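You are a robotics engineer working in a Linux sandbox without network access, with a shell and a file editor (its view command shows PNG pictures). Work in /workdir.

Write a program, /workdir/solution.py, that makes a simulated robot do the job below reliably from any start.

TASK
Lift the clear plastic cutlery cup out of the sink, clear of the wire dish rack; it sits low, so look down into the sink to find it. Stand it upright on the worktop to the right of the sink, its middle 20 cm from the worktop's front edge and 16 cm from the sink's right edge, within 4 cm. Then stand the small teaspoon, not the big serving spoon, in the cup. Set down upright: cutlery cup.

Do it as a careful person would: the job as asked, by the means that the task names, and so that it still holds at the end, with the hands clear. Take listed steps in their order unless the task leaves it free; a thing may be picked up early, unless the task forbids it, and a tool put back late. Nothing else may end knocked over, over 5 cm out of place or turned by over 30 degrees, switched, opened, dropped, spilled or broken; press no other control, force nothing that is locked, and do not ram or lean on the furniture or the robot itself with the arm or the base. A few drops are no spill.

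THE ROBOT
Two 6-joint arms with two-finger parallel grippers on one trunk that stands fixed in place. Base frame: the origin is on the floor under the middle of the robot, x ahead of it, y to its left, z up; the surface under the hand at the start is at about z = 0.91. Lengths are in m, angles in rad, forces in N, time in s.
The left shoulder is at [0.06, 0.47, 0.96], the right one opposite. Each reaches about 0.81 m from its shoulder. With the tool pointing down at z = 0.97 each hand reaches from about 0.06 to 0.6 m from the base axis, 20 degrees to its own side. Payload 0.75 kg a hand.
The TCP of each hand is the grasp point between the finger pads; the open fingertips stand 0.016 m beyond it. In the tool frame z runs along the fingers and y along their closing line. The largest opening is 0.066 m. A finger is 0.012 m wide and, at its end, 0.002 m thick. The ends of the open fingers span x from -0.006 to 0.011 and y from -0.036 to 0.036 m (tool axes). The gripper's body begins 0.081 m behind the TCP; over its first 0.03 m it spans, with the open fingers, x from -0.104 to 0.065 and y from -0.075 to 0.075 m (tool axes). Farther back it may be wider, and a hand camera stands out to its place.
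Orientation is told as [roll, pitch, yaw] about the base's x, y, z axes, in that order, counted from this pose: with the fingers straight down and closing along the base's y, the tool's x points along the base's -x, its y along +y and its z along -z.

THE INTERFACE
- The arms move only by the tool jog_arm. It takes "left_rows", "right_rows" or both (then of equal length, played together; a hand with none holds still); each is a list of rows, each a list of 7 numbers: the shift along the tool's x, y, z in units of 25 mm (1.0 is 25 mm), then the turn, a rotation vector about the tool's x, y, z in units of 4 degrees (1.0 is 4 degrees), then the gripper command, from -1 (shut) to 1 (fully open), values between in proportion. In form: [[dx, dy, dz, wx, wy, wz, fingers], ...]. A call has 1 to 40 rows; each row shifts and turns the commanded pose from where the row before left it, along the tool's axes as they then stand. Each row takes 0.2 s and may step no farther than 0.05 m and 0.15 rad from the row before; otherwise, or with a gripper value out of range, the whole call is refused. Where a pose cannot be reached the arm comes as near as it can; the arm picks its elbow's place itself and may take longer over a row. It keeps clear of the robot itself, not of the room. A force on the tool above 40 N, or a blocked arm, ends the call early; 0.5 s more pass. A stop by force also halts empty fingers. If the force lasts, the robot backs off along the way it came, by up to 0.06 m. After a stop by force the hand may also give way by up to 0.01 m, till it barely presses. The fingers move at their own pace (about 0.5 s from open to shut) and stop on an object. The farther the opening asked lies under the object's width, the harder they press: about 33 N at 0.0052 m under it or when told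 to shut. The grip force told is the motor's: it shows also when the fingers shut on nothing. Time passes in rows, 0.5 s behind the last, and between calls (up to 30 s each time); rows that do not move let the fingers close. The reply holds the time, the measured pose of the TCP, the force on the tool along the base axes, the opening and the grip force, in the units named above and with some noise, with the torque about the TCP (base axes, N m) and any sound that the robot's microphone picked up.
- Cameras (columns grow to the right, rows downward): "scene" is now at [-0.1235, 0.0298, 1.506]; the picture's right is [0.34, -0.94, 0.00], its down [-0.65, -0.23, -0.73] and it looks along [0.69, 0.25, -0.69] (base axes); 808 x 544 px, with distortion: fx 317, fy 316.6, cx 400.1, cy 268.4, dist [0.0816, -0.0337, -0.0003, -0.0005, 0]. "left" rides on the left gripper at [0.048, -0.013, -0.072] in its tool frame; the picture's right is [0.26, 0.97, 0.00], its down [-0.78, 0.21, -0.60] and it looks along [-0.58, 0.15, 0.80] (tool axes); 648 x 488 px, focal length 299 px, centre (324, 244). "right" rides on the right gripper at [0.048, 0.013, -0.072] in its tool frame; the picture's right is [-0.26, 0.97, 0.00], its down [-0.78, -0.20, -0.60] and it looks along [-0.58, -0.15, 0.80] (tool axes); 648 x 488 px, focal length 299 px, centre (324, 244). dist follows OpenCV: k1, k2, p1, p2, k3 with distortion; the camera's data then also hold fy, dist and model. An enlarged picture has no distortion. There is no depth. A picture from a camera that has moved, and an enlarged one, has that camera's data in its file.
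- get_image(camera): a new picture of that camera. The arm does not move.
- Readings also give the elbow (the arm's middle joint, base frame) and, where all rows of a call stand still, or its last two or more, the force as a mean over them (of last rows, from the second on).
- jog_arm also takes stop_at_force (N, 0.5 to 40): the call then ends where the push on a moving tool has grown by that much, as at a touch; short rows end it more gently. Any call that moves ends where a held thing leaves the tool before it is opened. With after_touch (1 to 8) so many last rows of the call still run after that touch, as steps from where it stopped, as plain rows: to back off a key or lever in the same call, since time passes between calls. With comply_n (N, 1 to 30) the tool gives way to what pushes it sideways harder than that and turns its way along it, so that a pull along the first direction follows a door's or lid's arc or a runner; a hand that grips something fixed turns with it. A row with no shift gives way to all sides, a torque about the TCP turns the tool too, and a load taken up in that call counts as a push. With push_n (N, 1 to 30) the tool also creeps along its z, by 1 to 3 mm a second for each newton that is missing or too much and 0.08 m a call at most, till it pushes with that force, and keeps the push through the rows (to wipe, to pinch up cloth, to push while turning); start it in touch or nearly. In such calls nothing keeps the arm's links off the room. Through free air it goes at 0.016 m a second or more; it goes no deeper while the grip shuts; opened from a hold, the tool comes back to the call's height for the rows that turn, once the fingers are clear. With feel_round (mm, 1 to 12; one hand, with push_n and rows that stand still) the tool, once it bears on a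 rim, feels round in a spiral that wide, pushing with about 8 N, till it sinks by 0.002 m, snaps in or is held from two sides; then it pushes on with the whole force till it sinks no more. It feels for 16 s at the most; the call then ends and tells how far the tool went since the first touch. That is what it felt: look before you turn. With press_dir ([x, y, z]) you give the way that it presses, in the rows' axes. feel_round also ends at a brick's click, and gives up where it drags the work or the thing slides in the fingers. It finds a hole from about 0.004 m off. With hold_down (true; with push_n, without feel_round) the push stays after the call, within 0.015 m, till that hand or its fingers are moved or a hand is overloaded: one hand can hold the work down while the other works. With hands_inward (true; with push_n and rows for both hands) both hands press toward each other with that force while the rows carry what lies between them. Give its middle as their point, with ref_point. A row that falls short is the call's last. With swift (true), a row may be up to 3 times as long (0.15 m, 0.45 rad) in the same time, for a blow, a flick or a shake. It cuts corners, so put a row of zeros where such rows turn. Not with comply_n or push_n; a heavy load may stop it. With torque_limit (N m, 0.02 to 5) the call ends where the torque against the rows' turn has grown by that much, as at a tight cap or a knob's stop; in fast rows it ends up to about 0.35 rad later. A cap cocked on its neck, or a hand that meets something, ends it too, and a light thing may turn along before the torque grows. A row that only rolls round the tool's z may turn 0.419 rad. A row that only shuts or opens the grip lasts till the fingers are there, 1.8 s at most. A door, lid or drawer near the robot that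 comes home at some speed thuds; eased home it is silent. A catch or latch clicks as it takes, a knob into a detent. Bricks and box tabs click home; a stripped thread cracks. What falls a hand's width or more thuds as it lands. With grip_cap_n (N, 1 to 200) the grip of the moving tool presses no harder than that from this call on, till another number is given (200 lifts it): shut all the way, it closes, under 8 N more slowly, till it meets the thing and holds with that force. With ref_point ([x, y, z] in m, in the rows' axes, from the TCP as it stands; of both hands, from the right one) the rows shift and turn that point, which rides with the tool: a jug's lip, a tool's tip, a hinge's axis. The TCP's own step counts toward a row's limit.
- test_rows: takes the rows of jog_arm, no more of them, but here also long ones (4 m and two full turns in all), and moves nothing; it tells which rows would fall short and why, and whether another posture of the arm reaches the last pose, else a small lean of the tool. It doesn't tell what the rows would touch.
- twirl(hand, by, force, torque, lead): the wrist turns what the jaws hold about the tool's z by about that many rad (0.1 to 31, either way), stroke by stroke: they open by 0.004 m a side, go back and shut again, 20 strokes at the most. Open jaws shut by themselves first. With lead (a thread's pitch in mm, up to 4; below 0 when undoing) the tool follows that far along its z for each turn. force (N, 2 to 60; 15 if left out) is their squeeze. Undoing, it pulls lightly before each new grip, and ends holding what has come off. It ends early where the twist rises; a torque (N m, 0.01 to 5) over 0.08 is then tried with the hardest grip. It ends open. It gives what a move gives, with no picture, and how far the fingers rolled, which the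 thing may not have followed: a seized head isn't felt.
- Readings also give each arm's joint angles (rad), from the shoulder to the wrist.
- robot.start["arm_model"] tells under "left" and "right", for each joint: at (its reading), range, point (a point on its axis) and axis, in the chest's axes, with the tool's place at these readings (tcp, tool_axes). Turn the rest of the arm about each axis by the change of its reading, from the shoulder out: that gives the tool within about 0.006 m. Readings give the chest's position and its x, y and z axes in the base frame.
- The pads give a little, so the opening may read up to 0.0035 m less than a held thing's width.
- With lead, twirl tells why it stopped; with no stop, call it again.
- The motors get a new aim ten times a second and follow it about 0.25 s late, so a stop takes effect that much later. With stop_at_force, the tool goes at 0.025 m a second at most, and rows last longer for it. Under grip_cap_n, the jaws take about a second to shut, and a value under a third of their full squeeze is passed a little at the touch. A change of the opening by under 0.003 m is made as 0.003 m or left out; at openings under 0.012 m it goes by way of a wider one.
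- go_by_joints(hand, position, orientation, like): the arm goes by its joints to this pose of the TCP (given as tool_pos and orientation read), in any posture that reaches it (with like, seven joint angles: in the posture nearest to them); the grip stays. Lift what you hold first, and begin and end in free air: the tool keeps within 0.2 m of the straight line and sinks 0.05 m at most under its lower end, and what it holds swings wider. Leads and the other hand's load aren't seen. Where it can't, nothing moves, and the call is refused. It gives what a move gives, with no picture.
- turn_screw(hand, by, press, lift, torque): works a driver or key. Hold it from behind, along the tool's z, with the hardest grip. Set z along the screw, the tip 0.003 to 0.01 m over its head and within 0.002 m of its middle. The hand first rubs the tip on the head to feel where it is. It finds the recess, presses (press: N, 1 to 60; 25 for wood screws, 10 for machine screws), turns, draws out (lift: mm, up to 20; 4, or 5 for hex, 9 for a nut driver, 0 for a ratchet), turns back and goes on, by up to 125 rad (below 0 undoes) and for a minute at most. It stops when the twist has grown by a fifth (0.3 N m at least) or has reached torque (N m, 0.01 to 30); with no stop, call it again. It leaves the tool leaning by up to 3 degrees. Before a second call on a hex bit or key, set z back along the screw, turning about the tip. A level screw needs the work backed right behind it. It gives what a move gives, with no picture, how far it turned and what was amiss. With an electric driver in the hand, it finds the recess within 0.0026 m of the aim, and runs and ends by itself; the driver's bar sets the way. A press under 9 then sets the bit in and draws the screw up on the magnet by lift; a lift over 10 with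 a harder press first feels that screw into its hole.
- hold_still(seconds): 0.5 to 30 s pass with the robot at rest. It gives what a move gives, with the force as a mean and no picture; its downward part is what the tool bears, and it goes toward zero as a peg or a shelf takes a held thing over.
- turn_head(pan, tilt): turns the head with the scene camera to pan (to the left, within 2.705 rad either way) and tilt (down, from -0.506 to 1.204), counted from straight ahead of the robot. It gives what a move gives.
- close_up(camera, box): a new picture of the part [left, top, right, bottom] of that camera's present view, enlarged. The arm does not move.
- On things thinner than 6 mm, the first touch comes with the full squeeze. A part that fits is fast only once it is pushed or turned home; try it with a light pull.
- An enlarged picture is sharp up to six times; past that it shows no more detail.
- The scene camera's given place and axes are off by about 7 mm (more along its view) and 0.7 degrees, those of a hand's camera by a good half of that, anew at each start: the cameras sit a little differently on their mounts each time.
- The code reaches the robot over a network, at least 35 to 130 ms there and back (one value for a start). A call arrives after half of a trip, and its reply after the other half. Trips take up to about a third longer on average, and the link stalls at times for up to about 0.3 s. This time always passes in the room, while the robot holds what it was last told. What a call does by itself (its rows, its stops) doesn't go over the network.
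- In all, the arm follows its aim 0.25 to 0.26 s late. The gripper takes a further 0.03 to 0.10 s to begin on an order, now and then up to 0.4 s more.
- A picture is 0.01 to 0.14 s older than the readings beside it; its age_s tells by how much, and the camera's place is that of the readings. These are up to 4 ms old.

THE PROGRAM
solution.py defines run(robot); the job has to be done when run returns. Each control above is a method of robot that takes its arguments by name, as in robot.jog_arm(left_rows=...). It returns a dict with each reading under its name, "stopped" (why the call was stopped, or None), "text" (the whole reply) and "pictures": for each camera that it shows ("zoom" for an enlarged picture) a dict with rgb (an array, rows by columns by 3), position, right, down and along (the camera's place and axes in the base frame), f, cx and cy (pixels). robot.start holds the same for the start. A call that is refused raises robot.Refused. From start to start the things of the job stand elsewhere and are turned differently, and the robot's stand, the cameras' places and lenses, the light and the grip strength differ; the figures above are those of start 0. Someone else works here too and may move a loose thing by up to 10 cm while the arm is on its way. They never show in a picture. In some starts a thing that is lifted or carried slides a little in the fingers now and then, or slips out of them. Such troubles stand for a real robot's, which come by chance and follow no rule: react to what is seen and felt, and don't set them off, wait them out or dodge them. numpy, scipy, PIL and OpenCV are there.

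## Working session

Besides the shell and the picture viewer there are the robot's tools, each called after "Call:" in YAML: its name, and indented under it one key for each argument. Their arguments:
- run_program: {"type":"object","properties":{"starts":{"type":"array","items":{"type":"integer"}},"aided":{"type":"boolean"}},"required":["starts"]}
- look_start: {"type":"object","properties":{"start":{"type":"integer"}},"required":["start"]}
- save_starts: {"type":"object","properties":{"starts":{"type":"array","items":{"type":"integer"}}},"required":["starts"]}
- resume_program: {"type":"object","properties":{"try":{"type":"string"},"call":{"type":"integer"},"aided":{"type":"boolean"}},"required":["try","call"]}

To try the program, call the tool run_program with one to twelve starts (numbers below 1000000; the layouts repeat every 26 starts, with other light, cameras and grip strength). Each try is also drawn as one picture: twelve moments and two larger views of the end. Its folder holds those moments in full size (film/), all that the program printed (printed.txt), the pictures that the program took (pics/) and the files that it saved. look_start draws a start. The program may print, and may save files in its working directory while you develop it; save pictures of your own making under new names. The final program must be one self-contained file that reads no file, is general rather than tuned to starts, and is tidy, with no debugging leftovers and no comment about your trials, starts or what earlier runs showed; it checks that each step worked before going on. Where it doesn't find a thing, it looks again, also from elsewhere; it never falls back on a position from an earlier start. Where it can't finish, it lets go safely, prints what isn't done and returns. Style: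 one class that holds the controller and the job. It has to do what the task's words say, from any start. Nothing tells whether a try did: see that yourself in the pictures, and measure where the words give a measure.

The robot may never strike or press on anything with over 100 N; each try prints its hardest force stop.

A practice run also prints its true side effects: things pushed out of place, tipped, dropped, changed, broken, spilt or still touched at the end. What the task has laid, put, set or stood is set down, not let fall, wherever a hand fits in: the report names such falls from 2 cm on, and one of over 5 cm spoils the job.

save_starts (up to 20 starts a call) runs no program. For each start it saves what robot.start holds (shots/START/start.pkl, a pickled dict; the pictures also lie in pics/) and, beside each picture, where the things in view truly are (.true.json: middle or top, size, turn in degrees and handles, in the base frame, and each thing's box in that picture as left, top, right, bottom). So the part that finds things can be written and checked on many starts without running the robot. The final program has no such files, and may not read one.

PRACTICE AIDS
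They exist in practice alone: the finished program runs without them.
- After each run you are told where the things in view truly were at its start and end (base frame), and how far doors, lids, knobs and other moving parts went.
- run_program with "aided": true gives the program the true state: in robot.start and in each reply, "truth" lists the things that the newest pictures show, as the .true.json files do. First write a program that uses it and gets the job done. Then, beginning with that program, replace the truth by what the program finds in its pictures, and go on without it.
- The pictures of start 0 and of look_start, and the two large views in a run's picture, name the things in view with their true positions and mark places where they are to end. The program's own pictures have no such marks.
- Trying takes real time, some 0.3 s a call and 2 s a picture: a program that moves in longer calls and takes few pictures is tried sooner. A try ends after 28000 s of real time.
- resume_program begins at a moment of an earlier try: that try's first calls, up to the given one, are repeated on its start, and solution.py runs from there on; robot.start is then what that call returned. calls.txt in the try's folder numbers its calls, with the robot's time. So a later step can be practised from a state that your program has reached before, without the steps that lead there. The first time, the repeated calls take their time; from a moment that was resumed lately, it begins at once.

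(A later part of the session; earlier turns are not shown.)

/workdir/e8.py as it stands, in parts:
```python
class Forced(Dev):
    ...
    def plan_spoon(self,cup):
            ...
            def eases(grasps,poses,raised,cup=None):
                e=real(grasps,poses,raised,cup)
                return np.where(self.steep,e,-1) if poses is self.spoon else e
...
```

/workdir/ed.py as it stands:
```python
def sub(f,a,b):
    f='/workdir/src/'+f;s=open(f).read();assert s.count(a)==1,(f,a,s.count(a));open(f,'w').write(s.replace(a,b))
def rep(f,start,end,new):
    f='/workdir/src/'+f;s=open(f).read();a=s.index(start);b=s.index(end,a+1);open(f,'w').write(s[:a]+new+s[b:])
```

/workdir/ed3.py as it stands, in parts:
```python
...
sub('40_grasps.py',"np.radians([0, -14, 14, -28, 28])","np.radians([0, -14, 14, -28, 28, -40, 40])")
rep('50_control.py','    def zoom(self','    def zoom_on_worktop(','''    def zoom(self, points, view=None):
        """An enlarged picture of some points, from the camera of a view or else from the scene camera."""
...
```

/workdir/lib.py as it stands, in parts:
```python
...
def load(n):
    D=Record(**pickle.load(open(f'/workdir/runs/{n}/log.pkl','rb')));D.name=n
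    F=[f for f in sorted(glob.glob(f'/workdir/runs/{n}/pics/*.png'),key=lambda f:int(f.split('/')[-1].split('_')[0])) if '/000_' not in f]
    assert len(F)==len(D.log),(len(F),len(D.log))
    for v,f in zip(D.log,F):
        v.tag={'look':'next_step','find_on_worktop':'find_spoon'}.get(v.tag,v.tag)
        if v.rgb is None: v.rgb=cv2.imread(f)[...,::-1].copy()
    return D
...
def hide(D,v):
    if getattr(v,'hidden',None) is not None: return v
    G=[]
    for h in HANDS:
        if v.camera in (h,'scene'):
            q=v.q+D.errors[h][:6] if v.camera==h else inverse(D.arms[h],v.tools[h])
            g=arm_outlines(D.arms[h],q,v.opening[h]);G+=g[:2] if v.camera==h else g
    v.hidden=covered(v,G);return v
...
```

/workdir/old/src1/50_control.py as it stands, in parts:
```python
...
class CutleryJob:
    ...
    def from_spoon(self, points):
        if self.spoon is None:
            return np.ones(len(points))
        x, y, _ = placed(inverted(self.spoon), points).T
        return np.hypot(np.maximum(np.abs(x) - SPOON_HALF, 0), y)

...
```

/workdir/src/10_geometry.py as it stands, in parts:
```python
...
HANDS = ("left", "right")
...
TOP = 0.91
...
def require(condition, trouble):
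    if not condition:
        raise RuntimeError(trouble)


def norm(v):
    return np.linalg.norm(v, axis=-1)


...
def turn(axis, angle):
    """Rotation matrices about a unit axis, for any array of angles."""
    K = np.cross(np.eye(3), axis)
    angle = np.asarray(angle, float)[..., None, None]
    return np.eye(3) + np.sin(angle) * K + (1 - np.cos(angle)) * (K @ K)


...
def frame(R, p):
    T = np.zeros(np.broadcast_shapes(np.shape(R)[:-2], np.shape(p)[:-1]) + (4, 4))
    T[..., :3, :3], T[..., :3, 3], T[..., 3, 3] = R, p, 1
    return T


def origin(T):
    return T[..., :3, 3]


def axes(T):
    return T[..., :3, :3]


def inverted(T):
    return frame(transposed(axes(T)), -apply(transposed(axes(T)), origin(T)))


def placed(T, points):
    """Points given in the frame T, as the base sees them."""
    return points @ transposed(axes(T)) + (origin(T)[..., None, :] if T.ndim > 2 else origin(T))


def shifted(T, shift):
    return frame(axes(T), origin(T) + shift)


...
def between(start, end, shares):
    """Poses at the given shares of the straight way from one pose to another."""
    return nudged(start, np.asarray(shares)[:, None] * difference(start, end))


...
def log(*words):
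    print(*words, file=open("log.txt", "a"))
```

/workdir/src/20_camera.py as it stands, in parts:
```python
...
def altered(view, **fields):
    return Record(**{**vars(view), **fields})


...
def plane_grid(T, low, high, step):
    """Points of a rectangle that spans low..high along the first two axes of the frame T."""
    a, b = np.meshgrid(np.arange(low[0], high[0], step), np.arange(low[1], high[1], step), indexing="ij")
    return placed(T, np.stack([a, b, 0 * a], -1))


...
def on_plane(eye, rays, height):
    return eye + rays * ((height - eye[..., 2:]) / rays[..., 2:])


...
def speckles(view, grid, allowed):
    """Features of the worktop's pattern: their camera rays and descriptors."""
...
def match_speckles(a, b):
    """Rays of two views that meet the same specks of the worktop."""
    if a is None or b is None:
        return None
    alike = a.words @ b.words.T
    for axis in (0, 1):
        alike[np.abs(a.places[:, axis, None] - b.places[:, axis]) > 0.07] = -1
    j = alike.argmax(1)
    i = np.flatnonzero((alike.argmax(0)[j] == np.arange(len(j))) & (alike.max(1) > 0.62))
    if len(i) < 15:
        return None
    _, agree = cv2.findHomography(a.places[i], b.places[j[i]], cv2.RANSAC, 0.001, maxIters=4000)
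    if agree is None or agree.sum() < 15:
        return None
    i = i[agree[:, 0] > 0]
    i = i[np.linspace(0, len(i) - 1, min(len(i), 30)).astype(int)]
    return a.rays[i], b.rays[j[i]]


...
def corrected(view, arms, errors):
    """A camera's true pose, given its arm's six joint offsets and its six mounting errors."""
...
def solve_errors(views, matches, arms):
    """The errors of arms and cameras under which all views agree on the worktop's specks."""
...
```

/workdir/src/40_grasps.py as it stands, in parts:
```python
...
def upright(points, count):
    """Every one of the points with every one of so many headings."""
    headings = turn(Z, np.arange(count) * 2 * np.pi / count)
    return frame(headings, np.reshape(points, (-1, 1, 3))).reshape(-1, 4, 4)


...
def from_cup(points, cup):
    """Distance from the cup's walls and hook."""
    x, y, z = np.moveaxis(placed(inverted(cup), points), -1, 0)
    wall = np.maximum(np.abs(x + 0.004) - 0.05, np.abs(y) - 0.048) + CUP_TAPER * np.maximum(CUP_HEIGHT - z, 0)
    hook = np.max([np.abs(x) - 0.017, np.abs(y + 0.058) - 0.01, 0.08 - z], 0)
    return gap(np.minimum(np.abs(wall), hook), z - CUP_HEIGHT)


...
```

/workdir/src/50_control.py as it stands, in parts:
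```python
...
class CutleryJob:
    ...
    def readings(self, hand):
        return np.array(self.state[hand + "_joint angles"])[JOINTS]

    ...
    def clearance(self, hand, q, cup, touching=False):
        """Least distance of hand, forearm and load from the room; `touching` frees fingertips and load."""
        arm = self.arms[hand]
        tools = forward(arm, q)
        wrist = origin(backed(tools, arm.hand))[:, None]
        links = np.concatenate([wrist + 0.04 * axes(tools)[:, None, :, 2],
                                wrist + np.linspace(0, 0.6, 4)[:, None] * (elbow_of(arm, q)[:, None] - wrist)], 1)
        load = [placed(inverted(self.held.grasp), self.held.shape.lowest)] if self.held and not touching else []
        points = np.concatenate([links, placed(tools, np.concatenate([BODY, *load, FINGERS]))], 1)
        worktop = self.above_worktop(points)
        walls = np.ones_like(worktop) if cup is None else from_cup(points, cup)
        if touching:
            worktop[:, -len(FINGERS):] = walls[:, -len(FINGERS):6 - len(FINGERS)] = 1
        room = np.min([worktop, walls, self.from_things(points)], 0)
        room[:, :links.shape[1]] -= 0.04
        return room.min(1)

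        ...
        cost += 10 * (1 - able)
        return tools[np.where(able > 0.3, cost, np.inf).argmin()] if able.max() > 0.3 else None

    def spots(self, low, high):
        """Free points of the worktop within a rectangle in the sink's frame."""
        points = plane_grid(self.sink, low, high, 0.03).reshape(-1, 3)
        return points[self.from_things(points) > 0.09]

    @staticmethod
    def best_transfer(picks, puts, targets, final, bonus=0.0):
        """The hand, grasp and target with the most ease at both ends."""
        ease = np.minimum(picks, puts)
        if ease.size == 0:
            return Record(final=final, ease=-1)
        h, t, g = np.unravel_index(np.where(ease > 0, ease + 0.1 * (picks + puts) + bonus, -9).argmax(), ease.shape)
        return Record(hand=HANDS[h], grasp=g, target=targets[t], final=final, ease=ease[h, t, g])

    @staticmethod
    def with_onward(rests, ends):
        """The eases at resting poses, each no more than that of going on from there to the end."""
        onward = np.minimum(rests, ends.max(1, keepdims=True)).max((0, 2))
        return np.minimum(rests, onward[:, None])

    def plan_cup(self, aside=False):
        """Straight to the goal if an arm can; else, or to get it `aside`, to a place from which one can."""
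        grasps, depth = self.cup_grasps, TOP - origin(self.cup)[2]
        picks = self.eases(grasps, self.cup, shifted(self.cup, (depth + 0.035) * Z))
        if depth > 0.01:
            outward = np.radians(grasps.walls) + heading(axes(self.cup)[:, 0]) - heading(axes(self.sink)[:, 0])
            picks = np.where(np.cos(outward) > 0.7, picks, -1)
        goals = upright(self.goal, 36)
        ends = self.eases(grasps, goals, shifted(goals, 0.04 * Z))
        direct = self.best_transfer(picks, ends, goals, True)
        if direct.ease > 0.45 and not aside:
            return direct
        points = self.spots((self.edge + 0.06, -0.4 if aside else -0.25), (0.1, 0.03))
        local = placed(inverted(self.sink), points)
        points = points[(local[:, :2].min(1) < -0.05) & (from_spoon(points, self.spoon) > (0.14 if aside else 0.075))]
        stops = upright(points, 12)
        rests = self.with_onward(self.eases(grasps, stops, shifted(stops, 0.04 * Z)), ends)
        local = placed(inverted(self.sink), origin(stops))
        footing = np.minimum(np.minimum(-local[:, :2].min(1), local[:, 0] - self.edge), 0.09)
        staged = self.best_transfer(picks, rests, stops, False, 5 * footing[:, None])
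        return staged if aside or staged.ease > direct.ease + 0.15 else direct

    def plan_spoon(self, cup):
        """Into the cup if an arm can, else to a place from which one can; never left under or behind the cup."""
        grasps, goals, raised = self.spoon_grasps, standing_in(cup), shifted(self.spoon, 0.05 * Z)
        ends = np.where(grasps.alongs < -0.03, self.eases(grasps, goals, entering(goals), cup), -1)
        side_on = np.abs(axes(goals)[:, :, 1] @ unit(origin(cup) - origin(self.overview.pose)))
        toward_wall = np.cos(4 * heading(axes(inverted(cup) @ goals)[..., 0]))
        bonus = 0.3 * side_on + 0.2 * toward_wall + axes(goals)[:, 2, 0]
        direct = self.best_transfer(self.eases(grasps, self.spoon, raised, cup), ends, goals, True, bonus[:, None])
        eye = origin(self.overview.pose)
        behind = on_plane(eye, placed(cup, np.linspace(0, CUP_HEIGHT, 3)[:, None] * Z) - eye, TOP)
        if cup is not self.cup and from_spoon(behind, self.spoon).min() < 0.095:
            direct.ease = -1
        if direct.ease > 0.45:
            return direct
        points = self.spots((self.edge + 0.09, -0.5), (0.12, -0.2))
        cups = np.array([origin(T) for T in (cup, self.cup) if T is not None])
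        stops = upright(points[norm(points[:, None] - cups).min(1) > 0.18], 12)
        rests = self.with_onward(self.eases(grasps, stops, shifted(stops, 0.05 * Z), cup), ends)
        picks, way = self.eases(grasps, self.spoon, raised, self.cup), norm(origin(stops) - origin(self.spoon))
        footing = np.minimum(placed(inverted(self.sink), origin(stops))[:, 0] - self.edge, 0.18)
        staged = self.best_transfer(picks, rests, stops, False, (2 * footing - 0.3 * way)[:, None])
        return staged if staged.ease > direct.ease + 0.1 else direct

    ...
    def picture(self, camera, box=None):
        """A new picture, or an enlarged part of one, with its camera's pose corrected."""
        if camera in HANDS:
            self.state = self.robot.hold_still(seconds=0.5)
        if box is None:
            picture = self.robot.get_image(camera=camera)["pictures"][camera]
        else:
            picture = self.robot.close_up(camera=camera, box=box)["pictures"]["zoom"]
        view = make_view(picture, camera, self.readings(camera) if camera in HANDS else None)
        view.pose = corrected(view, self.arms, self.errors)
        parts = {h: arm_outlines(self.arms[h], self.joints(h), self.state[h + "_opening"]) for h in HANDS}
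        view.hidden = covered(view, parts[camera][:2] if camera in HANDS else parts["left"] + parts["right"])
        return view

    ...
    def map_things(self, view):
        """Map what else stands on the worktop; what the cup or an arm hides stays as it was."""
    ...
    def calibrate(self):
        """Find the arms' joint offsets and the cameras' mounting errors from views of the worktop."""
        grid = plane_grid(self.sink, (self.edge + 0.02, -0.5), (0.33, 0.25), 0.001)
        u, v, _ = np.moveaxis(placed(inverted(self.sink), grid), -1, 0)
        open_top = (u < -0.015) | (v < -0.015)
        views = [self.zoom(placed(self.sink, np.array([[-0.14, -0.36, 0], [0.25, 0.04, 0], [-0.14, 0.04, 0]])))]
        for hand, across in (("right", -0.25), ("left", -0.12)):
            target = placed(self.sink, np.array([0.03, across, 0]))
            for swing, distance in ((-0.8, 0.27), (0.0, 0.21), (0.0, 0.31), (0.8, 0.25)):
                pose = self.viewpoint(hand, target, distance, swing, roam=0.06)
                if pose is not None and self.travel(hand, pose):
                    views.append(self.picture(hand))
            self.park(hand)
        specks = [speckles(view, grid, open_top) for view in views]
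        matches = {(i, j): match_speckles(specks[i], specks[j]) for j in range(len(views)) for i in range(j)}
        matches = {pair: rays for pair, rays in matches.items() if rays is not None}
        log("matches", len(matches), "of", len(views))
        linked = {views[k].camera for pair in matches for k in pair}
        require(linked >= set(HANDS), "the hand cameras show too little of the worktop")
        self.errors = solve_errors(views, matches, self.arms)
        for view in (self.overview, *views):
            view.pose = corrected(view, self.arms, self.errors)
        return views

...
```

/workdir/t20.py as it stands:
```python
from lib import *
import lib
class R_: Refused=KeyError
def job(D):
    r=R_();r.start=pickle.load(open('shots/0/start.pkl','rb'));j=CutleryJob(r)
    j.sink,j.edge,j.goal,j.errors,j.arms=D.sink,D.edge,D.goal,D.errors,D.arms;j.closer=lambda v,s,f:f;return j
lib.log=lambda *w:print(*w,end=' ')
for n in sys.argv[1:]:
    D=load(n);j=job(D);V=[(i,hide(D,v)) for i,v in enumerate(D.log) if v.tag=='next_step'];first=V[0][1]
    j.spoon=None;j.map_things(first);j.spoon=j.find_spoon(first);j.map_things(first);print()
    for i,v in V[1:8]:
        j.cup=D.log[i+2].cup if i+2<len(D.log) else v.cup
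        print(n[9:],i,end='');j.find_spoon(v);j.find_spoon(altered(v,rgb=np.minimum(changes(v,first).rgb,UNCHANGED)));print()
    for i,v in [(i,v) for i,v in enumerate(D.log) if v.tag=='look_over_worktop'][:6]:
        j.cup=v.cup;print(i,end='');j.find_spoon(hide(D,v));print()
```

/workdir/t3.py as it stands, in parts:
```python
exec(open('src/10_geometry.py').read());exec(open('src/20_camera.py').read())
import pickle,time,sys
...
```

View /workdir/v.png

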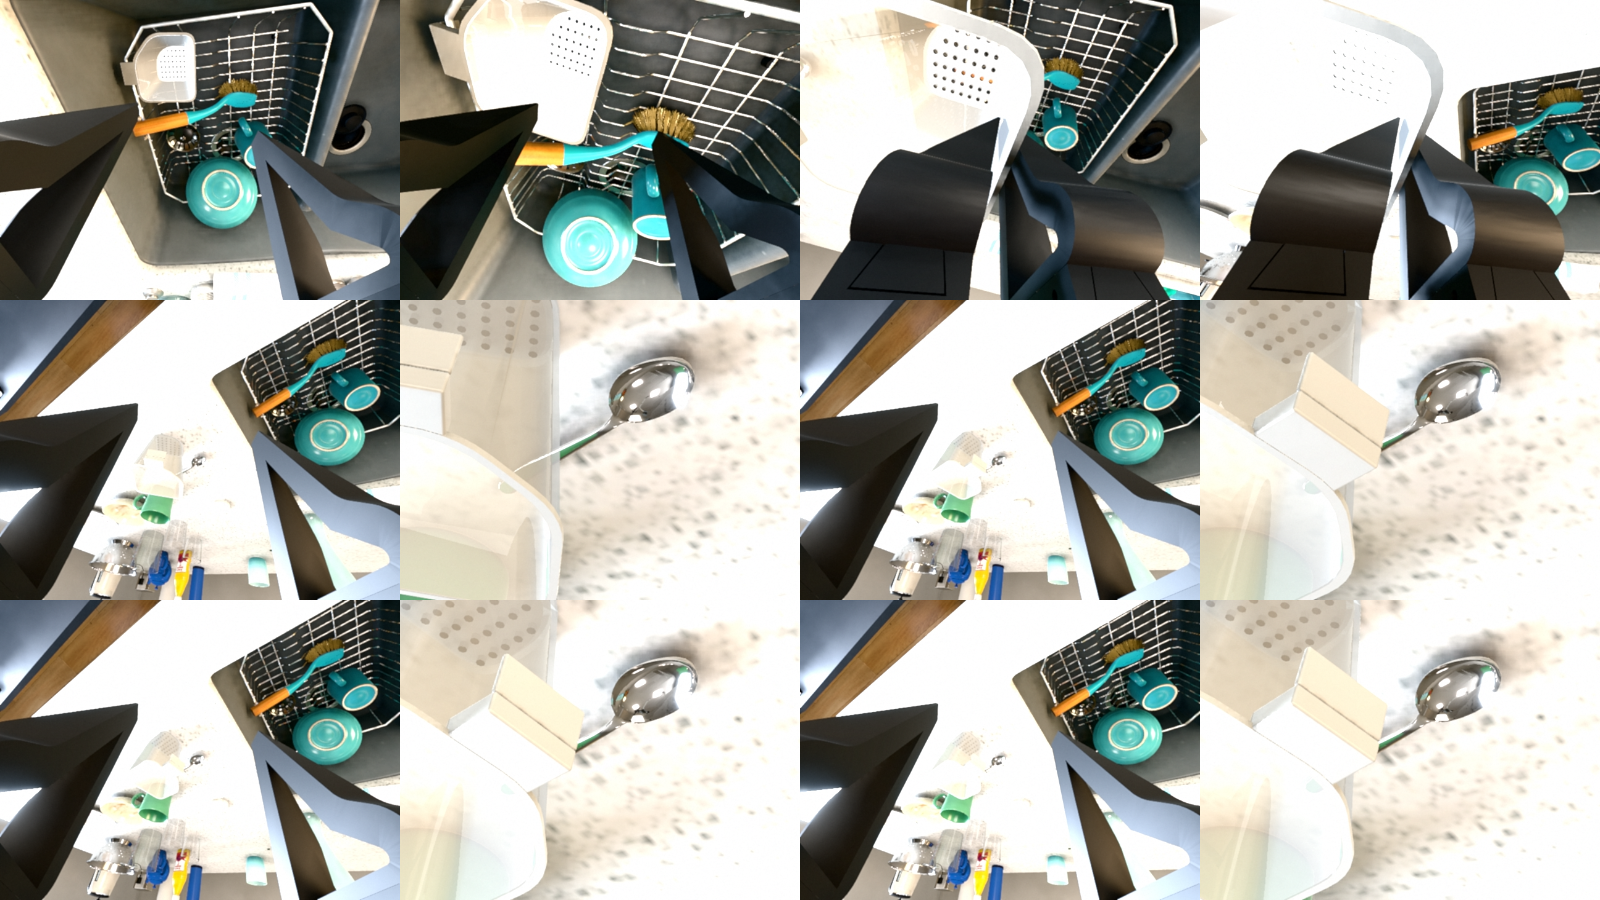

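```bash
cd /workdir; cat > t34.py <<'E'
exec(open('t20.py').read().split('lib.log=')[0])
for n in ('023_start391','022_start365','019_start328'):
    D=load(n)
    for i,v in enumerate(D.log[:52]):
        if v.camera!='scene' and v.f[0]<400:
            g=v.rgb.astype(float)/255;lin=(g**2.2).mean(-1);c=lin[122:366,162:486]
            print(n[9:],i,v.camera[0],v.tag[:9],'mean %.3f med %.3f logm %.3f cen %.3f cmed %.3f p90 %.2f sat %.2f'%(lin.mean(),np.median(lin),np.exp(np.log(lin+1e-3).mean()),c.mean(),np.median(c),np.percentile(lin,90),(v.rgb.min(-1)>=250).mean()))
E
python t34.py
```

```text
391 3 r calibrate mean 0.459 med 0.567 logm 0.167 cen 0.511 cmed 0.671 p90 0.83 sat 0.00
391 4 r calibrate mean 0.452 med 0.558 logm 0.232 cen 0.504 cmed 0.650 p90 0.75 sat 0.00
391 5 r calibrate mean 0.518 med 0.546 logm 0.256 cen 0.553 cmed 0.639 p90 0.92 sat 0.00
391 6 r calibrate mean 0.385 med 0.290 logm 0.115 cen 0.577 cmed 0.758 p90 0.84 sat 0.00
391 7 l calibrate mean 0.591 med 0.931 logm 0.240 cen 0.755 cmed 0.994 p90 1.00 sat 0.48
391 8 l calibrate mean 0.586 med 0.709 logm 0.271 cen 0.793 cmed 0.994 p90 1.00 sat 0.45
391 9 l calibrate mean 0.513 med 0.401 logm 0.217 cen 0.783 cmed 0.997 p90 1.00 sat 0.39
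391 10 l calibrate mean 0.585 med 0.719 logm 0.288 cen 0.738 cmed 0.994 p90 1.00 sat 0.48
391 14 r calibrate mean 0.351 med 0.441 logm 0.122 cen 0.402 cmed 0.525 p90 0.64 sat 0.00
391 15 r calibrate mean 0.499 med 0.610 logm 0.256 cen 0.555 cmed 0.716 p90 0.83 sat 0.00
391 16 r calibrate mean 0.431 med 0.448 logm 0.210 cen 0.456 cmed 0.524 p90 0.78 sat 0.00
391 17 r calibrate mean 0.324 med 0.243 logm 0.096 cen 0.481 cmed 0.636 p90 0.71 sat 0.00
391 18 l calibrate mean 0.583 med 0.886 logm 0.230 cen 0.747 cmed 0.994 p90 1.00 sat 0.48
391 19 l calibrate mean 0.558 med 0.571 logm 0.239 cen 0.771 cmed 0.994 p90 1.00 sat 0.42
391 20 l calibrate mean 0.502 med 0.367 logm 0.207 cen 0.780 cmed 0.994 p90 1.00 sat 0.38
391 21 l calibrate mean 0.580 med 0.708 logm 0.282 cen 0.735 cmed 0.994 p90 1.00 sat 0.47
391 25 l look_into mean 0.273 med 0.104 logm 0.094 cen 0.218 cmed 0.117 p90 0.99 sat 0.13
391 26 l hover mean 0.289 med 0.095 logm 0.077 cen 0.303 cmed 0.098 p90 0.99 sat 0.12
391 27 l check_hel mean 0.372 med 0.058 logm 0.089 cen 0.331 cmed 0.037 p90 1.00 sat 0.21
391 29 l check_hel mean 0.531 med 0.648 logm 0.175 cen 0.433 cmed 0.137 p90 1.00 sat 0.44
391 34 r hover mean 0.247 med 0.137 logm 0.087 cen 0.264 cmed 0.088 p90 0.67 sat 0.00
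391 38 r look_over mean 0.325 med 0.282 logm 0.149 cen 0.326 cmed 0.351 p90 0.71 sat 0.00
391 40 r hover mean 0.342 med 0.315 logm 0.085 cen 0.503 cmed 0.650 p90 0.77 sat 0.00
391 41 r check_hel mean 0.408 med 0.462 logm 0.121 cen 0.381 cmed 0.231 p90 0.81 sat 0.00
391 43 r check_hel mean 0.375 med 0.428 logm 0.159 cen 0.339 cmed 0.339 p90 0.74 sat 0.00
391 47 r look_over mean 0.372 med 0.319 logm 0.169 cen 0.371 cmed 0.392 p90 0.82 sat 0.00
391 49 l look_over mean 0.470 med 0.340 logm 0.185 cen 0.662 cmed 0.958 p90 1.00 sat 0.26
391 51 r hover mean 0.347 med 0.319 logm 0.137 cen 0.475 cmed 0.664 p90 0.73 sat 0.00
365 3 r calibrate mean 0.407 med 0.502 logm 0.171 cen 0.459 cmed 0.536 p90 0.72 sat 0.00
365 4 r calibrate mean 0.493 med 0.593 logm 0.251 cen 0.560 cmed 0.662 p90 0.91 sat 0.02
365 5 r calibrate mean 0.389 med 0.431 logm 0.193 cen 0.425 cmed 0.508 p90 0.74 sat 0.00
365 6 r calibrate mean 0.358 med 0.364 logm 0.109 cen 0.518 cmed 0.621 p90 0.78 sat 0.00
365 7 l calibrate mean 0.363 med 0.328 logm 0.120 cen 0.492 cmed 0.707 p90 0.75 sat 0.00
365 8 l calibrate mean 0.430 med 0.336 logm 0.153 cen 0.606 cmed 0.782 p90 0.90 sat 0.00
365 9 l calibrate mean 0.325 med 0.195 logm 0.106 cen 0.516 cmed 0.691 p90 0.74 sat 0.00
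365 10 l calibrate mean 0.357 med 0.232 logm 0.121 cen 0.455 cmed 0.664 p90 0.74 sat 0.00
365 14 r hover mean 0.348 med 0.439 logm 0.144 cen 0.369 cmed 0.439 p90 0.63 sat 0.00
365 18 r hover mean 0.359 med 0.441 logm 0.101 cen 0.412 cmed 0.498 p90 0.77 sat 0.00
365 22 r hover mean 0.360 med 0.430 logm 0.170 cen 0.372 cmed 0.454 p90 0.67 sat 0.00
365 26 l look_into mean 0.139 med 0.038 logm 0.039 cen 0.100 cmed 0.032 p90 0.55 sat 0.00
365 27 l hover mean 0.119 med 0.033 logm 0.026 cen 0.126 cmed 0.032 p90 0.44 sat 0.00
365 28 l check_hel mean 0.215 med 0.039 logm 0.047 cen 0.122 cmed 0.020 p90 0.72 sat 0.00
365 30 l check_hel mean 0.209 med 0.042 logm 0.064 cen 0.143 cmed 0.029 p90 0.63 sat 0.00
365 35 r hover mean 0.327 med 0.215 logm 0.145 cen 0.416 cmed 0.471 p90 0.75 sat 0.02
365 36 r check_hel mean 0.251 med 0.130 logm 0.093 cen 0.271 cmed 0.057 p90 0.65 sat 0.00
365 38 r check_hel mean 0.332 med 0.247 logm 0.098 cen 0.257 cmed 0.031 p90 0.85 sat 0.04
365 44 r hover mean 0.401 med 0.535 logm 0.139 cen 0.572 cmed 0.660 p90 0.79 sat 0.00
328 3 r calibrate mean 0.550 med 0.763 logm 0.215 cen 0.646 cmed 0.896 p90 0.94 sat 0.00
328 4 r calibrate mean 0.490 med 0.521 logm 0.222 cen 0.616 cmed 0.781 p90 0.90 sat 0.00
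328 5 r calibrate mean 0.487 med 0.416 logm 0.243 cen 0.547 cmed 0.574 p90 0.94 sat 0.00
328 6 r calibrate mean 0.356 med 0.184 logm 0.115 cen 0.531 cmed 0.712 p90 0.82 sat 0.00
328 7 l calibrate mean 0.673 med 0.980 logm 0.390 cen 0.801 cmed 0.994 p90 1.00 sat 0.52
328 8 l calibrate mean 0.548 med 0.639 logm 0.234 cen 0.800 cmed 0.994 p90 1.00 sat 0.42
328 9 l calibrate mean 0.499 med 0.387 logm 0.207 cen 0.718 cmed 0.986 p90 1.00 sat 0.33
328 10 l calibrate mean 0.604 med 0.971 logm 0.304 cen 0.769 cmed 0.994 p90 1.00 sat 0.50
328 14 l look_into mean 0.245 med 0.088 logm 0.072 cen 0.185 cmed 0.096 p90 0.97 sat 0.10
328 15 l hover mean 0.231 med 0.035 logm 0.054 cen 0.265 cmed 0.038 p90 0.97 sat 0.09
328 16 l check_hel mean 0.352 med 0.078 logm 0.083 cen 0.309 cmed 0.035 p90 0.96 sat 0.07
328 18 l check_hel mean 0.495 med 0.311 logm 0.262 cen 0.546 cmed 0.429 p90 1.00 sat 0.33
328 23 r hover mean 0.360 med 0.235 logm 0.167 cen 0.385 cmed 0.290 p90 0.92 sat 0.00
328 24 r check_hel mean 0.448 med 0.327 logm 0.242 cen 0.400 cmed 0.226 p90 0.97 sat 0.05
328 26 r check_hel mean 0.451 med 0.394 logm 0.234 cen 0.315 cmed 0.131 p90 0.97 sat 0.06
328 32 r hover mean 0.529 med 0.929 logm 0.159 cen 0.749 cmed 0.969 p90 0.98 sat 0.06
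```

```bash
cd /workdir; cat > t35.py <<'E'
exec(open('t20.py').read().split('lib.log=')[0])
def calviews(D,k=0):
    idx=[i for i,v in enumerate(D.log) if v.tag=='calibrate'];G=np.split(idx,np.flatnonzero(np.diff(idx)>1)+1)
    return [altered(D.log[i],pose=D.log[i].told) for i in G[k]]
def cal(D,views,verbose=True):
    grid = plane_grid(D.sink, (D.edge + 0.0, -0.5), (0.33, 0.25), 0.001)
    u, v, _ = np.moveaxis(placed(inverted(D.sink), grid), -1, 0)
    open_top = (u < -0.015) | (v < -0.015)
    specks = [speckles(view, grid, open_top) for view in views]
    matches = {(i, j): match_speckles(specks[i], specks[j]) for j in range(len(views)) for i in range(j)}
    matches = {pair: rays for pair, rays in matches.items() if rays is not None}
    if verbose: print([0 if s is None else len(s.places) for s in specks],{p:len(r[0]) for p,r in matches.items()})
    return matches
def resid(D,views,matches,e):
    out={}
    for (i,j),(a,b) in matches.items():
        P=[corrected(views[k],D.arms,e) for k in(i,j)]
        s=[on_plane(origin(p),r@axes(p).T,TOP) for p,r in zip(P,(a,b))]
        out[i,j]=(round(1e3*np.median(norm(s[0]-s[1])),1),round(float(1e3*np.sqrt(np.linalg.eigvalsh(np.cov(s[0][:,:2].T))[0].clip(0)))))
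    return out
if __name__=='__main__':
  for n,k in (('023_start391',0),('023_start391',1),('019_start328',0),('022_start365',0)):
    D=load(n);V=calviews(D,k);M=cal(D,V);e=solve_errors(V,M,D.arms)
    print(n,[np.degrees(e[h][:6]).round(1) for h in HANDS]);print({p:tuple(map(float,r)) for p,r in resid(D,V,M,e).items()})
E
python t35.py
```

```text
[1791, 1693, 1677, 1787, 1465, 348, 148, 231, 137] {(0, 1): 30, (0, 2): 30, (1, 2): 30, (0, 3): 30, (1, 3): 30, (2, 3): 30, (0, 4): 30, (1, 4): 30, (2, 4): 30, (3, 4): 30}
023_start391 [array([0., 0., 0., 0., 0., 0.]), array([-0. ,  0. , -0.1, -0. ,  0.2, -0.4])]
{(0, 1): (0.3, 65.0), (0, 2): (0.4, 91.0), (1, 2): (0.4, 75.0), (0, 3): (0.3, 94.0), (1, 3): (0.3, 87.0), (2, 3): (0.3, 79.0), (0, 4): (0.2, 76.0), (1, 4): (0.4, 79.0), (2, 4): (0.3, 66.0), (3, 4): (0.3, 74.0)}
[1801, 1725, 1664, 1801, 1437, 317, 180, 217, 143] {(0, 1): 30, (0, 2): 30, (1, 2): 30, (0, 3): 30, (1, 3): 30, (2, 3): 30, (0, 4): 30, (1, 4): 30, (2, 4): 30, (3, 4): 30, (5, 6): 19, (6, 8): 16}
023_start391 [array([ 0.1, -0.2, -0.3,  0.5, -2.7, -0.3]), array([ 0.2,  0. , -0.1, -0. ,  0.2, -0.1])]
{(0, 1): (0.4, 79.0), (0, 2): (0.4, 68.0), (1, 2): (0.3, 73.0), (0, 3): (0.4, 85.0), (1, 3): (0.3, 65.0), (2, 3): (0.3, 84.0), (0, 4): (0.4, 80.0), (1, 4): (0.3, 95.0), (2, 4): (0.5, 61.0), (3, 4): (0.2, 72.0), (5, 6): (1.4, 23.0), (6, 8): (0.7, 21.0)}
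[1791, 1254, 1308, 1313, 1161, 536, 510, 533, 332] {(0, 1): 30, (0, 2): 30, (1, 2): 30, (0, 3): 30, (1, 3): 30, (2, 3): 30, (0, 4): 30, (1, 4): 30, (2, 4): 30, (3, 4): 30, (0, 5): 30, (1, 5): 30, (2, 5): 30, (3, 5): 30, (4, 5): 17, (0, 6): 30, (1, 6): 30, (2, 6): 30, (3, 6): 30, (5, 6): 30, (0, 7): 30, (1, 7): 30, (2, 7): 30, (3, 7): 30, (4, 7): 30, (5, 7): 30, (6, 7): 30, (0, 8): 30, (2, 8): 30, (3, 8): 30, (4, 8): 30, (5, 8): 30, (7, 8): 30}
019_start328 [array([-0.1, -0. , -0.1, -0. , -0.6, -1.7]), array([ 0.3,  0. , -0.4, -0.9, -0.1, -6.5])]
{(0, 1): (0.4, 95.0), (0, 2): (0.4, 73.0), (1, 2): (0.6, 74.0), (0, 3): (0.6, 103.0), (1, 3): (0.7, 83.0), (2, 3): (0.5, 71.0), (0, 4): (0.2, 63.0), (1, 4): (0.4, 58.0), (2, 4): (0.4, 47.0), (3, 4): (0.5, 61.0), (0, 5): (0.4, 23.0), (1, 5): (0.6, 21.0), (2, 5): (0.5, 17.0), (3, 5): (0.4, 21.0), (4, 5): (0.5, 9.0), (0, 6): (0.5, 24.0), (1, 6): (0.5, 19.0), (2, 6): (0.4, 19.0), (3, 6): (0.6, 22.0), (5, 6): (0.5, 24.0), (0, 7): (0.4, 21.0), (1, 7): (0.5, 12.0), (2, 7): (0.5, 26.0), (3, 7): (0.5, 25.0), (4, 7): (0.4, 33.0), (5, 7): (0.5, 35.0), (6, 7): (0.5, 27.0), (0, 8): (0.5, 22.0), (2, 8): (0.5, 20.0), (3, 8): (0.9, 20.0), (4, 8): (0.3, 18.0), (5, 8): (0.8, 13.0), (7, 8): (0.6, 24.0)}
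[1753, 1849, 1827, 1803, 1792, 1641, 1116, 1335, 906] {(0, 1): 30, (0, 2): 30, (1, 2): 30, (0, 3): 30, (1, 3): 30, (2, 3): 30, (0, 4): 30, (1, 4): 30, (2, 4): 30, (3, 4): 30, (0, 5): 30, (1, 5): 30, (2, 5): 30, (3, 5): 30, (4, 5): 30, (0, 6): 30, (1, 6): 30, (2, 6): 30, (3, 6): 30, (4, 6): 30, (5, 6): 30, (0, 7): 30, (1, 7): 30, (2, 7): 30, (3, 7): 30, (4, 7): 30, (5, 7): 30, (6, 7): 30, (0, 8): 30, (1, 8): 30, (2, 8): 30, (3, 8): 30, (4, 8): 30, (5, 8): 30, (6, 8): 30, (7, 8): 30}
022_start365 [array([ 0.5, -0.2, -0.3,  1.2, -3. ,  0.2]), array([-1. , -0.2,  0.1,  0.3,  0.2, -1.1])]
{(0, 1): (0.3, 92.0), (0, 2): (0.7, 83.0), (1, 2): (0.5, 85.0), (0, 3): (0.3, 90.0), (1, 3): (0.3, 69.0), (2, 3): (0.6, 79.0), (0, 4): (0.5, 84.0), (1, 4): (0.5, 79.0), (2, 4): (0.8, 68.0), (3, 4): (0.5, 73.0), (0, 5): (0.6, 90.0), (1, 5): (0.9, 59.0), (2, 5): (1.3, 49.0), (3, 5): (0.7, 84.0), (4, 5): (0.9, 68.0), (0, 6): (1.3, 63.0), (1, 6): (1.3, 59.0), (2, 6): (0.7, 63.0), (3, 6): (1.3, 58.0), (4, 6): (1.2, 65.0), (5, 6): (1.5, 72.0), (0, 7): (1.2, 73.0), (1, 7): (1.2, 56.0), (2, 7): (1.4, 58.0), (3, 7): (1.0, 84.0), (4, 7): (1.2, 61.0), (5, 7): (1.5, 86.0), (6, 7): (2.0, 51.0), (0, 8): (0.5, 55.0), (1, 8): (0.5, 41.0), (2, 8): (0.4, 60.0), (3, 8): (0.5, 68.0), (4, 8): (0.6, 58.0), (5, 8): (0.8, 51.0), (6, 8): (0.9, 49.0), (7, 8): (1.3, 47.0)}
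```

```bash
cd /workdir; cat > t32.py <<'E'
import glob,cv2,numpy as np
rows=[]
for d in sorted(glob.glob('runs/0*_start*')):
    F=sorted([f for f in glob.glob(d+f'/pics/*_zoom.png')],key=lambda f:int(f.split('/')[-1].split('_')[0]))[1:2]
    if F:
        im=cv2.imread(F[0]);rows.append(((im.min(-1)>=250).mean().round(2),np.median(im.mean(-1)).round(),d[5:]))
rows.sort(key=lambda x:-x[1])
print(len(rows));print([(float(a),float(b),c) for a,b,c in rows[:10]]);print([(float(a),float(b),c) for a,b,c in rows[-6:]])
E
python t32.py; ls shots | wc -l
cat > t36.py <<'E'
exec(open('t20.py').read().split('lib.log=')[0])
D=load('023_start391');j=job(D);j.mount=D.mount;j.overview=D.log[11]
V=[(i,hide(D,v)) for i,v in enumerate(D.log) if v.tag=='next_step']
j.map_things(hide(D,D.log[12]))
sp=frame(turn(Z,np.radians(106)),[.546,-.09,TOP])
for k in range(5):
    i,v=V[k];j.cup=D.log[V[k+1][0]-1].cup if k not in(0,4) else None
    if k==4: j.cup=frame(np.eye(3),[.348,-.322,TOP])
    j.spoon=sp;j.map_things(v)
cup=frame(np.eye(3),j.goal)
for c in (j.cup,None):
    j.cup=c
    points = j.spots((j.edge + 0.09, -0.5), (0.12, -0.2))
    cups = np.array([origin(T) for T in (cup, j.cup) if T is not None])
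    print(len(points),(norm(points[:, None] - cups).min(1) > 0.18).sum(),points[norm(points[:, None] - cups).min(1) > 0.18][:,:2].round(2).tolist())
    print(j.eases(j.spoon_grasps,sp,shifted(sp,.05*Z),c).max((1,2)),j.plan_spoon(cup).ease)
E
python t36.py
```

```text
116
[(0.37, 250.0, '013_start95'), (0.02, 250.0, '016_start281'), (0.18, 249.0, '010_start56'), (0.0, 244.0, '022_start379'), (0.0, 242.0, '014_start167'), (0.02, 240.0, '010_start52'), (0.0, 239.0, '008_start10'), (0.0, 238.0, '011_start68'), (0.0, 238.0, '019_start328'), (0.2, 237.0, '010_start58')]
[(0.0, 165.0, '012_start77'), (0.0, 164.0, '008_start2'), (0.0, 162.0, '014_start131'), (0.0, 161.0, '015_start270'), (0.0, 160.0, '011_start66'), (0.0, 154.0, '015_start267')]
26
50 0 []
[-1.     0.506] -1
50 31 [[0.35, -0.43], [0.35, -0.4], [0.35, -0.37], [0.35, -0.34], [0.35, -0.31], [0.35, -0.28], [0.35, -0.25], [0.38, -0.43], [0.38, -0.4], [0.38, -0.37], [0.38, -0.34], [0.38, -0.31], [0.38, -0.28], [0.41, -0.43], [0.41, -0.4], [0.41, -0.37], [0.41, -0.34], [0.41, -0.31], [0.41, -0.28], [0.44, -0.43], [0.44, -0.4], [0.44, -0.37], [0.44, -0.34], [0.44, -0.31], [0.44, -0.28], [0.47, -0.43], [0.47, -0.4], [0.47, -0.37], [0.47, -0.34], [0.47, -0.31], [0.47, -0.28]]
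[-1.     0.506] 0.5057185692117185
```

```bash
cd /workdir
cat p7.py; cat ed.py; cp -r src old/src4; grep -n "WORK_AREA\|BACK_ROW" src/10*
```

```text
from p1 import *
import sys
def samples(j,st,n=160,seed=0):
    r=np.random.default_rng(seed);d=r.uniform(.045,.1,n);a=r.uniform(0,2*np.pi,n);t=np.radians(r.uniform(-25,25,n))
    P=shifted(j.spoon@frame(turn(Z,t),0),d[:,None]*turn(Z,a)[...,0])
    pts=placed(P,np.linspace(-.07,.07,7)[:,None]*X);loc=placed(inverted(j.sink),pts)
    ok=(loc[...,0]>j.edge+.015).all(1)&(loc[...,:2].min(-1)<-.015).all(1)&(norm((pts-st)[...,:2]-[.61,-.23])>.055).all(1)&(norm((pts-st)[...,:2]-[.64,-.41])>.09).all(1)
    return P[ok]
if __name__=='__main__':
  tot=[]
  for s in range(26):
    j,st=setup(s);P=samples(j,st)
    e=j.eases(j.spoon_grasps,P,shifted(P,.05*Z)).max((0,2));tot.append([(e<=0).mean(),(e<.15).mean(),(e<.3).mean()])
    if (e<.3).any(): print(s,st[:2].round(2),(origin(j.spoon)-st)[:2].round(2),round(np.degrees(heading(axes(j.spoon)[:,0]))),len(P),np.round(tot[-1],2))
  print(np.mean(tot,0))
def sub(f,a,b):
    f='/workdir/src/'+f;s=open(f).read();assert s.count(a)==1,(f,a,s.count(a));open(f,'w').write(s.replace(a,b))
def rep(f,start,end,new):
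    f='/workdir/src/'+f;s=open(f).read();a=s.index(start);b=s.index(end,a+1);open(f,'w').write(s[:a]+new+s[b:])
21:BACK_ROW = 0.50  # the hands keep out of the back of the worktop, this far from its edge
22:WORK_AREA = (-0.14, -0.72), (0.42, 0.10)  # from the sink's front right corner: away, and to the left
```

```bash
cd /workdir; cat p1.py; cat > ed4.py <<'E'
from ed import *
sub('20_camera.py','''    if len(i) < 15:
        return None
    _, agree''','''    if len(i) < 25:
        return None
    _, agree''')
sub('20_camera.py','agree.sum() < 15','agree.sum() < 25')
sub('50_control.py','''        """Find the arms' joint offsets and the cameras' mounting errors from views of the worktop."""''',
'''        """Find the arms' joint offsets and the cameras' mounting errors from views of the worktop.

        Returns the views that showed its pattern. An arm whose camera is dazzled goes by its readings.
        """''')
rep('50_control.py','        linked = {views','        self.errors = solve','''        require(matches, "the cameras show too little of the worktop")
''')
sub('50_control.py','''            view.pose = corrected(view, self.arms, self.errors)
        return views
''','''            view.pose = corrected(view, self.arms, self.errors)
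        return [views[k] for k in np.unique(list(matches))]
''')
sub('50_control.py','''    @staticmethod
    def best_transfer''','''    def spoon_spots(self):
        """Where the spoon may be laid in between."""
        points = self.spots((self.edge + 0.09, -0.5), (0.12, -0.2))
        return points[norm(points - self.goal) > 0.18]

    def cup_spots(self, aside):
        """Where the cup may be stood in between; if `aside`, so that it leaves room to lay the spoon elsewhere."""
        points = self.spots((self.edge + 0.06, -0.52 if aside else -0.25), (0.1, 0.03))
        fit_for = placed(inverted(self.sink), points)[:, :2].min(1) < -0.05
        fit_for &= from_spoon(points, self.spoon) > (0.14 if aside else 0.075)
        if aside:
            fit_for &= (norm(points - self.goal) > 0.13) & ((norm(points[:, None] - self.spoon_spots()) > 0.18).sum(1) > 5)
        return points[fit_for]

    @staticmethod
    def best_transfer''')
rep('50_control.py','''        points = self.spots((self.edge + 0.06, -0.4 if aside''','        rests = self.with_onward(self.eases(grasps, stops, shifted(stops, 0.04','''        stops = upright(self.cup_spots(aside), 12)
''')
rep('50_control.py','''        points = self.spots((self.edge + 0.09, -0.5), (0.12, -0.2))
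        cups''','        picks, way =','''        points, cups = self.spoon_spots(), np.array([T for T in (cup, self.cup) if T is not None])
        stops = upright(points[norm(points[:, None] - origin(cups)).min(1) > 0.18], 12)
        rests = self.with_onward(self.eases(grasps, stops, shifted(stops, 0.05 * Z), cups), ends)
''')
sub('50_control.py','''walls = np.ones_like(worktop) if cup is None else from_cup(points, cup)''',
'''walls = np.ones_like(worktop)
        for pose in () if cup is None else np.reshape(cup, (-1, 4, 4)):
            walls = np.minimum(walls, from_cup(points, pose))''')
E
python ed4.py; grep -n "def require" -A4 src/10*
```

```text
# offline planner test on all layouts
import glob,json,pickle,time
exec(''.join(open(f).read() for f in sorted(glob.glob('src/*.py'))))
np.set_printoptions(suppress=True,linewidth=200,precision=3)
class R_: Refused=KeyError
def setup(s):
    r=R_();r.start=pickle.load(open(f'shots/{s}/start.pkl','rb'));j=CutleryJob(r);T={}
    for f in glob.glob(f'shots/{s}/pics/*.true.json'):
        for t in json.load(open(f))['things']:
            if 'centre' in t: T[t['name']]=t
    st=(np.array(T['cutlery cup']['centre'])-[0.468,0.162,0.709])*[1,1,0]
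    j.sink=frame(np.eye(3),st+[0.369,0.075,TOP]);j.edge=-0.119;j.goal=st+[.45,-.087,TOP]
    g=plane_grid(j.sink,*WORK_AREA,0.002)-st
    j.things=np.minimum(np.minimum(norm(g[...,:2]-[.61,-.23])-.045,norm(g[...,:2]-[.68,-.26])-.05),norm(g[...,:2]-[.65,-.41])-.09)
    j.overview=Record(pose=frame(np.eye(3),[-.12,0,1.5]))
    j.cup=frame(turn(Z,np.radians(-5)),st+[.467,.169,.655]);sp=T['teaspoon'];j.spoon=frame(turn(Z,np.radians(sp['yaw'])),[*sp['centre'][:2],TOP])
    return j,st
def show(p,G,st,kind):
    g=G.poses[p.grasp]
    return '%s %.2f L%.0f %s>%s %.0f'%(p.hand[0],p.ease,np.degrees(np.arcsin(g[0 if kind=='s' or G.walls[p.grasp]==0 else 1,2])),(G.alongs[p.grasp].item(),round(np.degrees(np.arcsin(g[1,2])))) if kind=='s' else G.walls[p.grasp],(origin(p.target)-st)[:2].round(2),np.degrees(heading(axes(p.target)[:,0])))
if __name__=='__main__':
  for s in range(26):
    j,st=setup(s);t=time.time();o=[]
    p=j.plan_spoon(frame(np.eye(3),j.goal))
    if not p.final: o.append('SP '+show(p,j.spoon_grasps,st,'s'));j.spoon=p.target
    for k in range(3):
        p=j.plan_cup();o.append('C '+show(p,j.cup_grasps,st,'c'));j.cup=p.target
        if norm(origin(j.cup)-j.goal)<1e-3: break
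    p=j.plan_spoon(j.cup);o.append('IN '+show(p,j.spoon_grasps,st,'s')+' side%.2f '%abs(p.target[:3,1]@unit(j.goal-[-.12,0,1.5]))+str(p.final))
    print(s,st[:2].round(2),'%.1fs'%(time.time()-t),' | '.join(o))
48:def require(condition, trouble):
49-    if not condition:
50-        raise RuntimeError(trouble)
51-
52-
```

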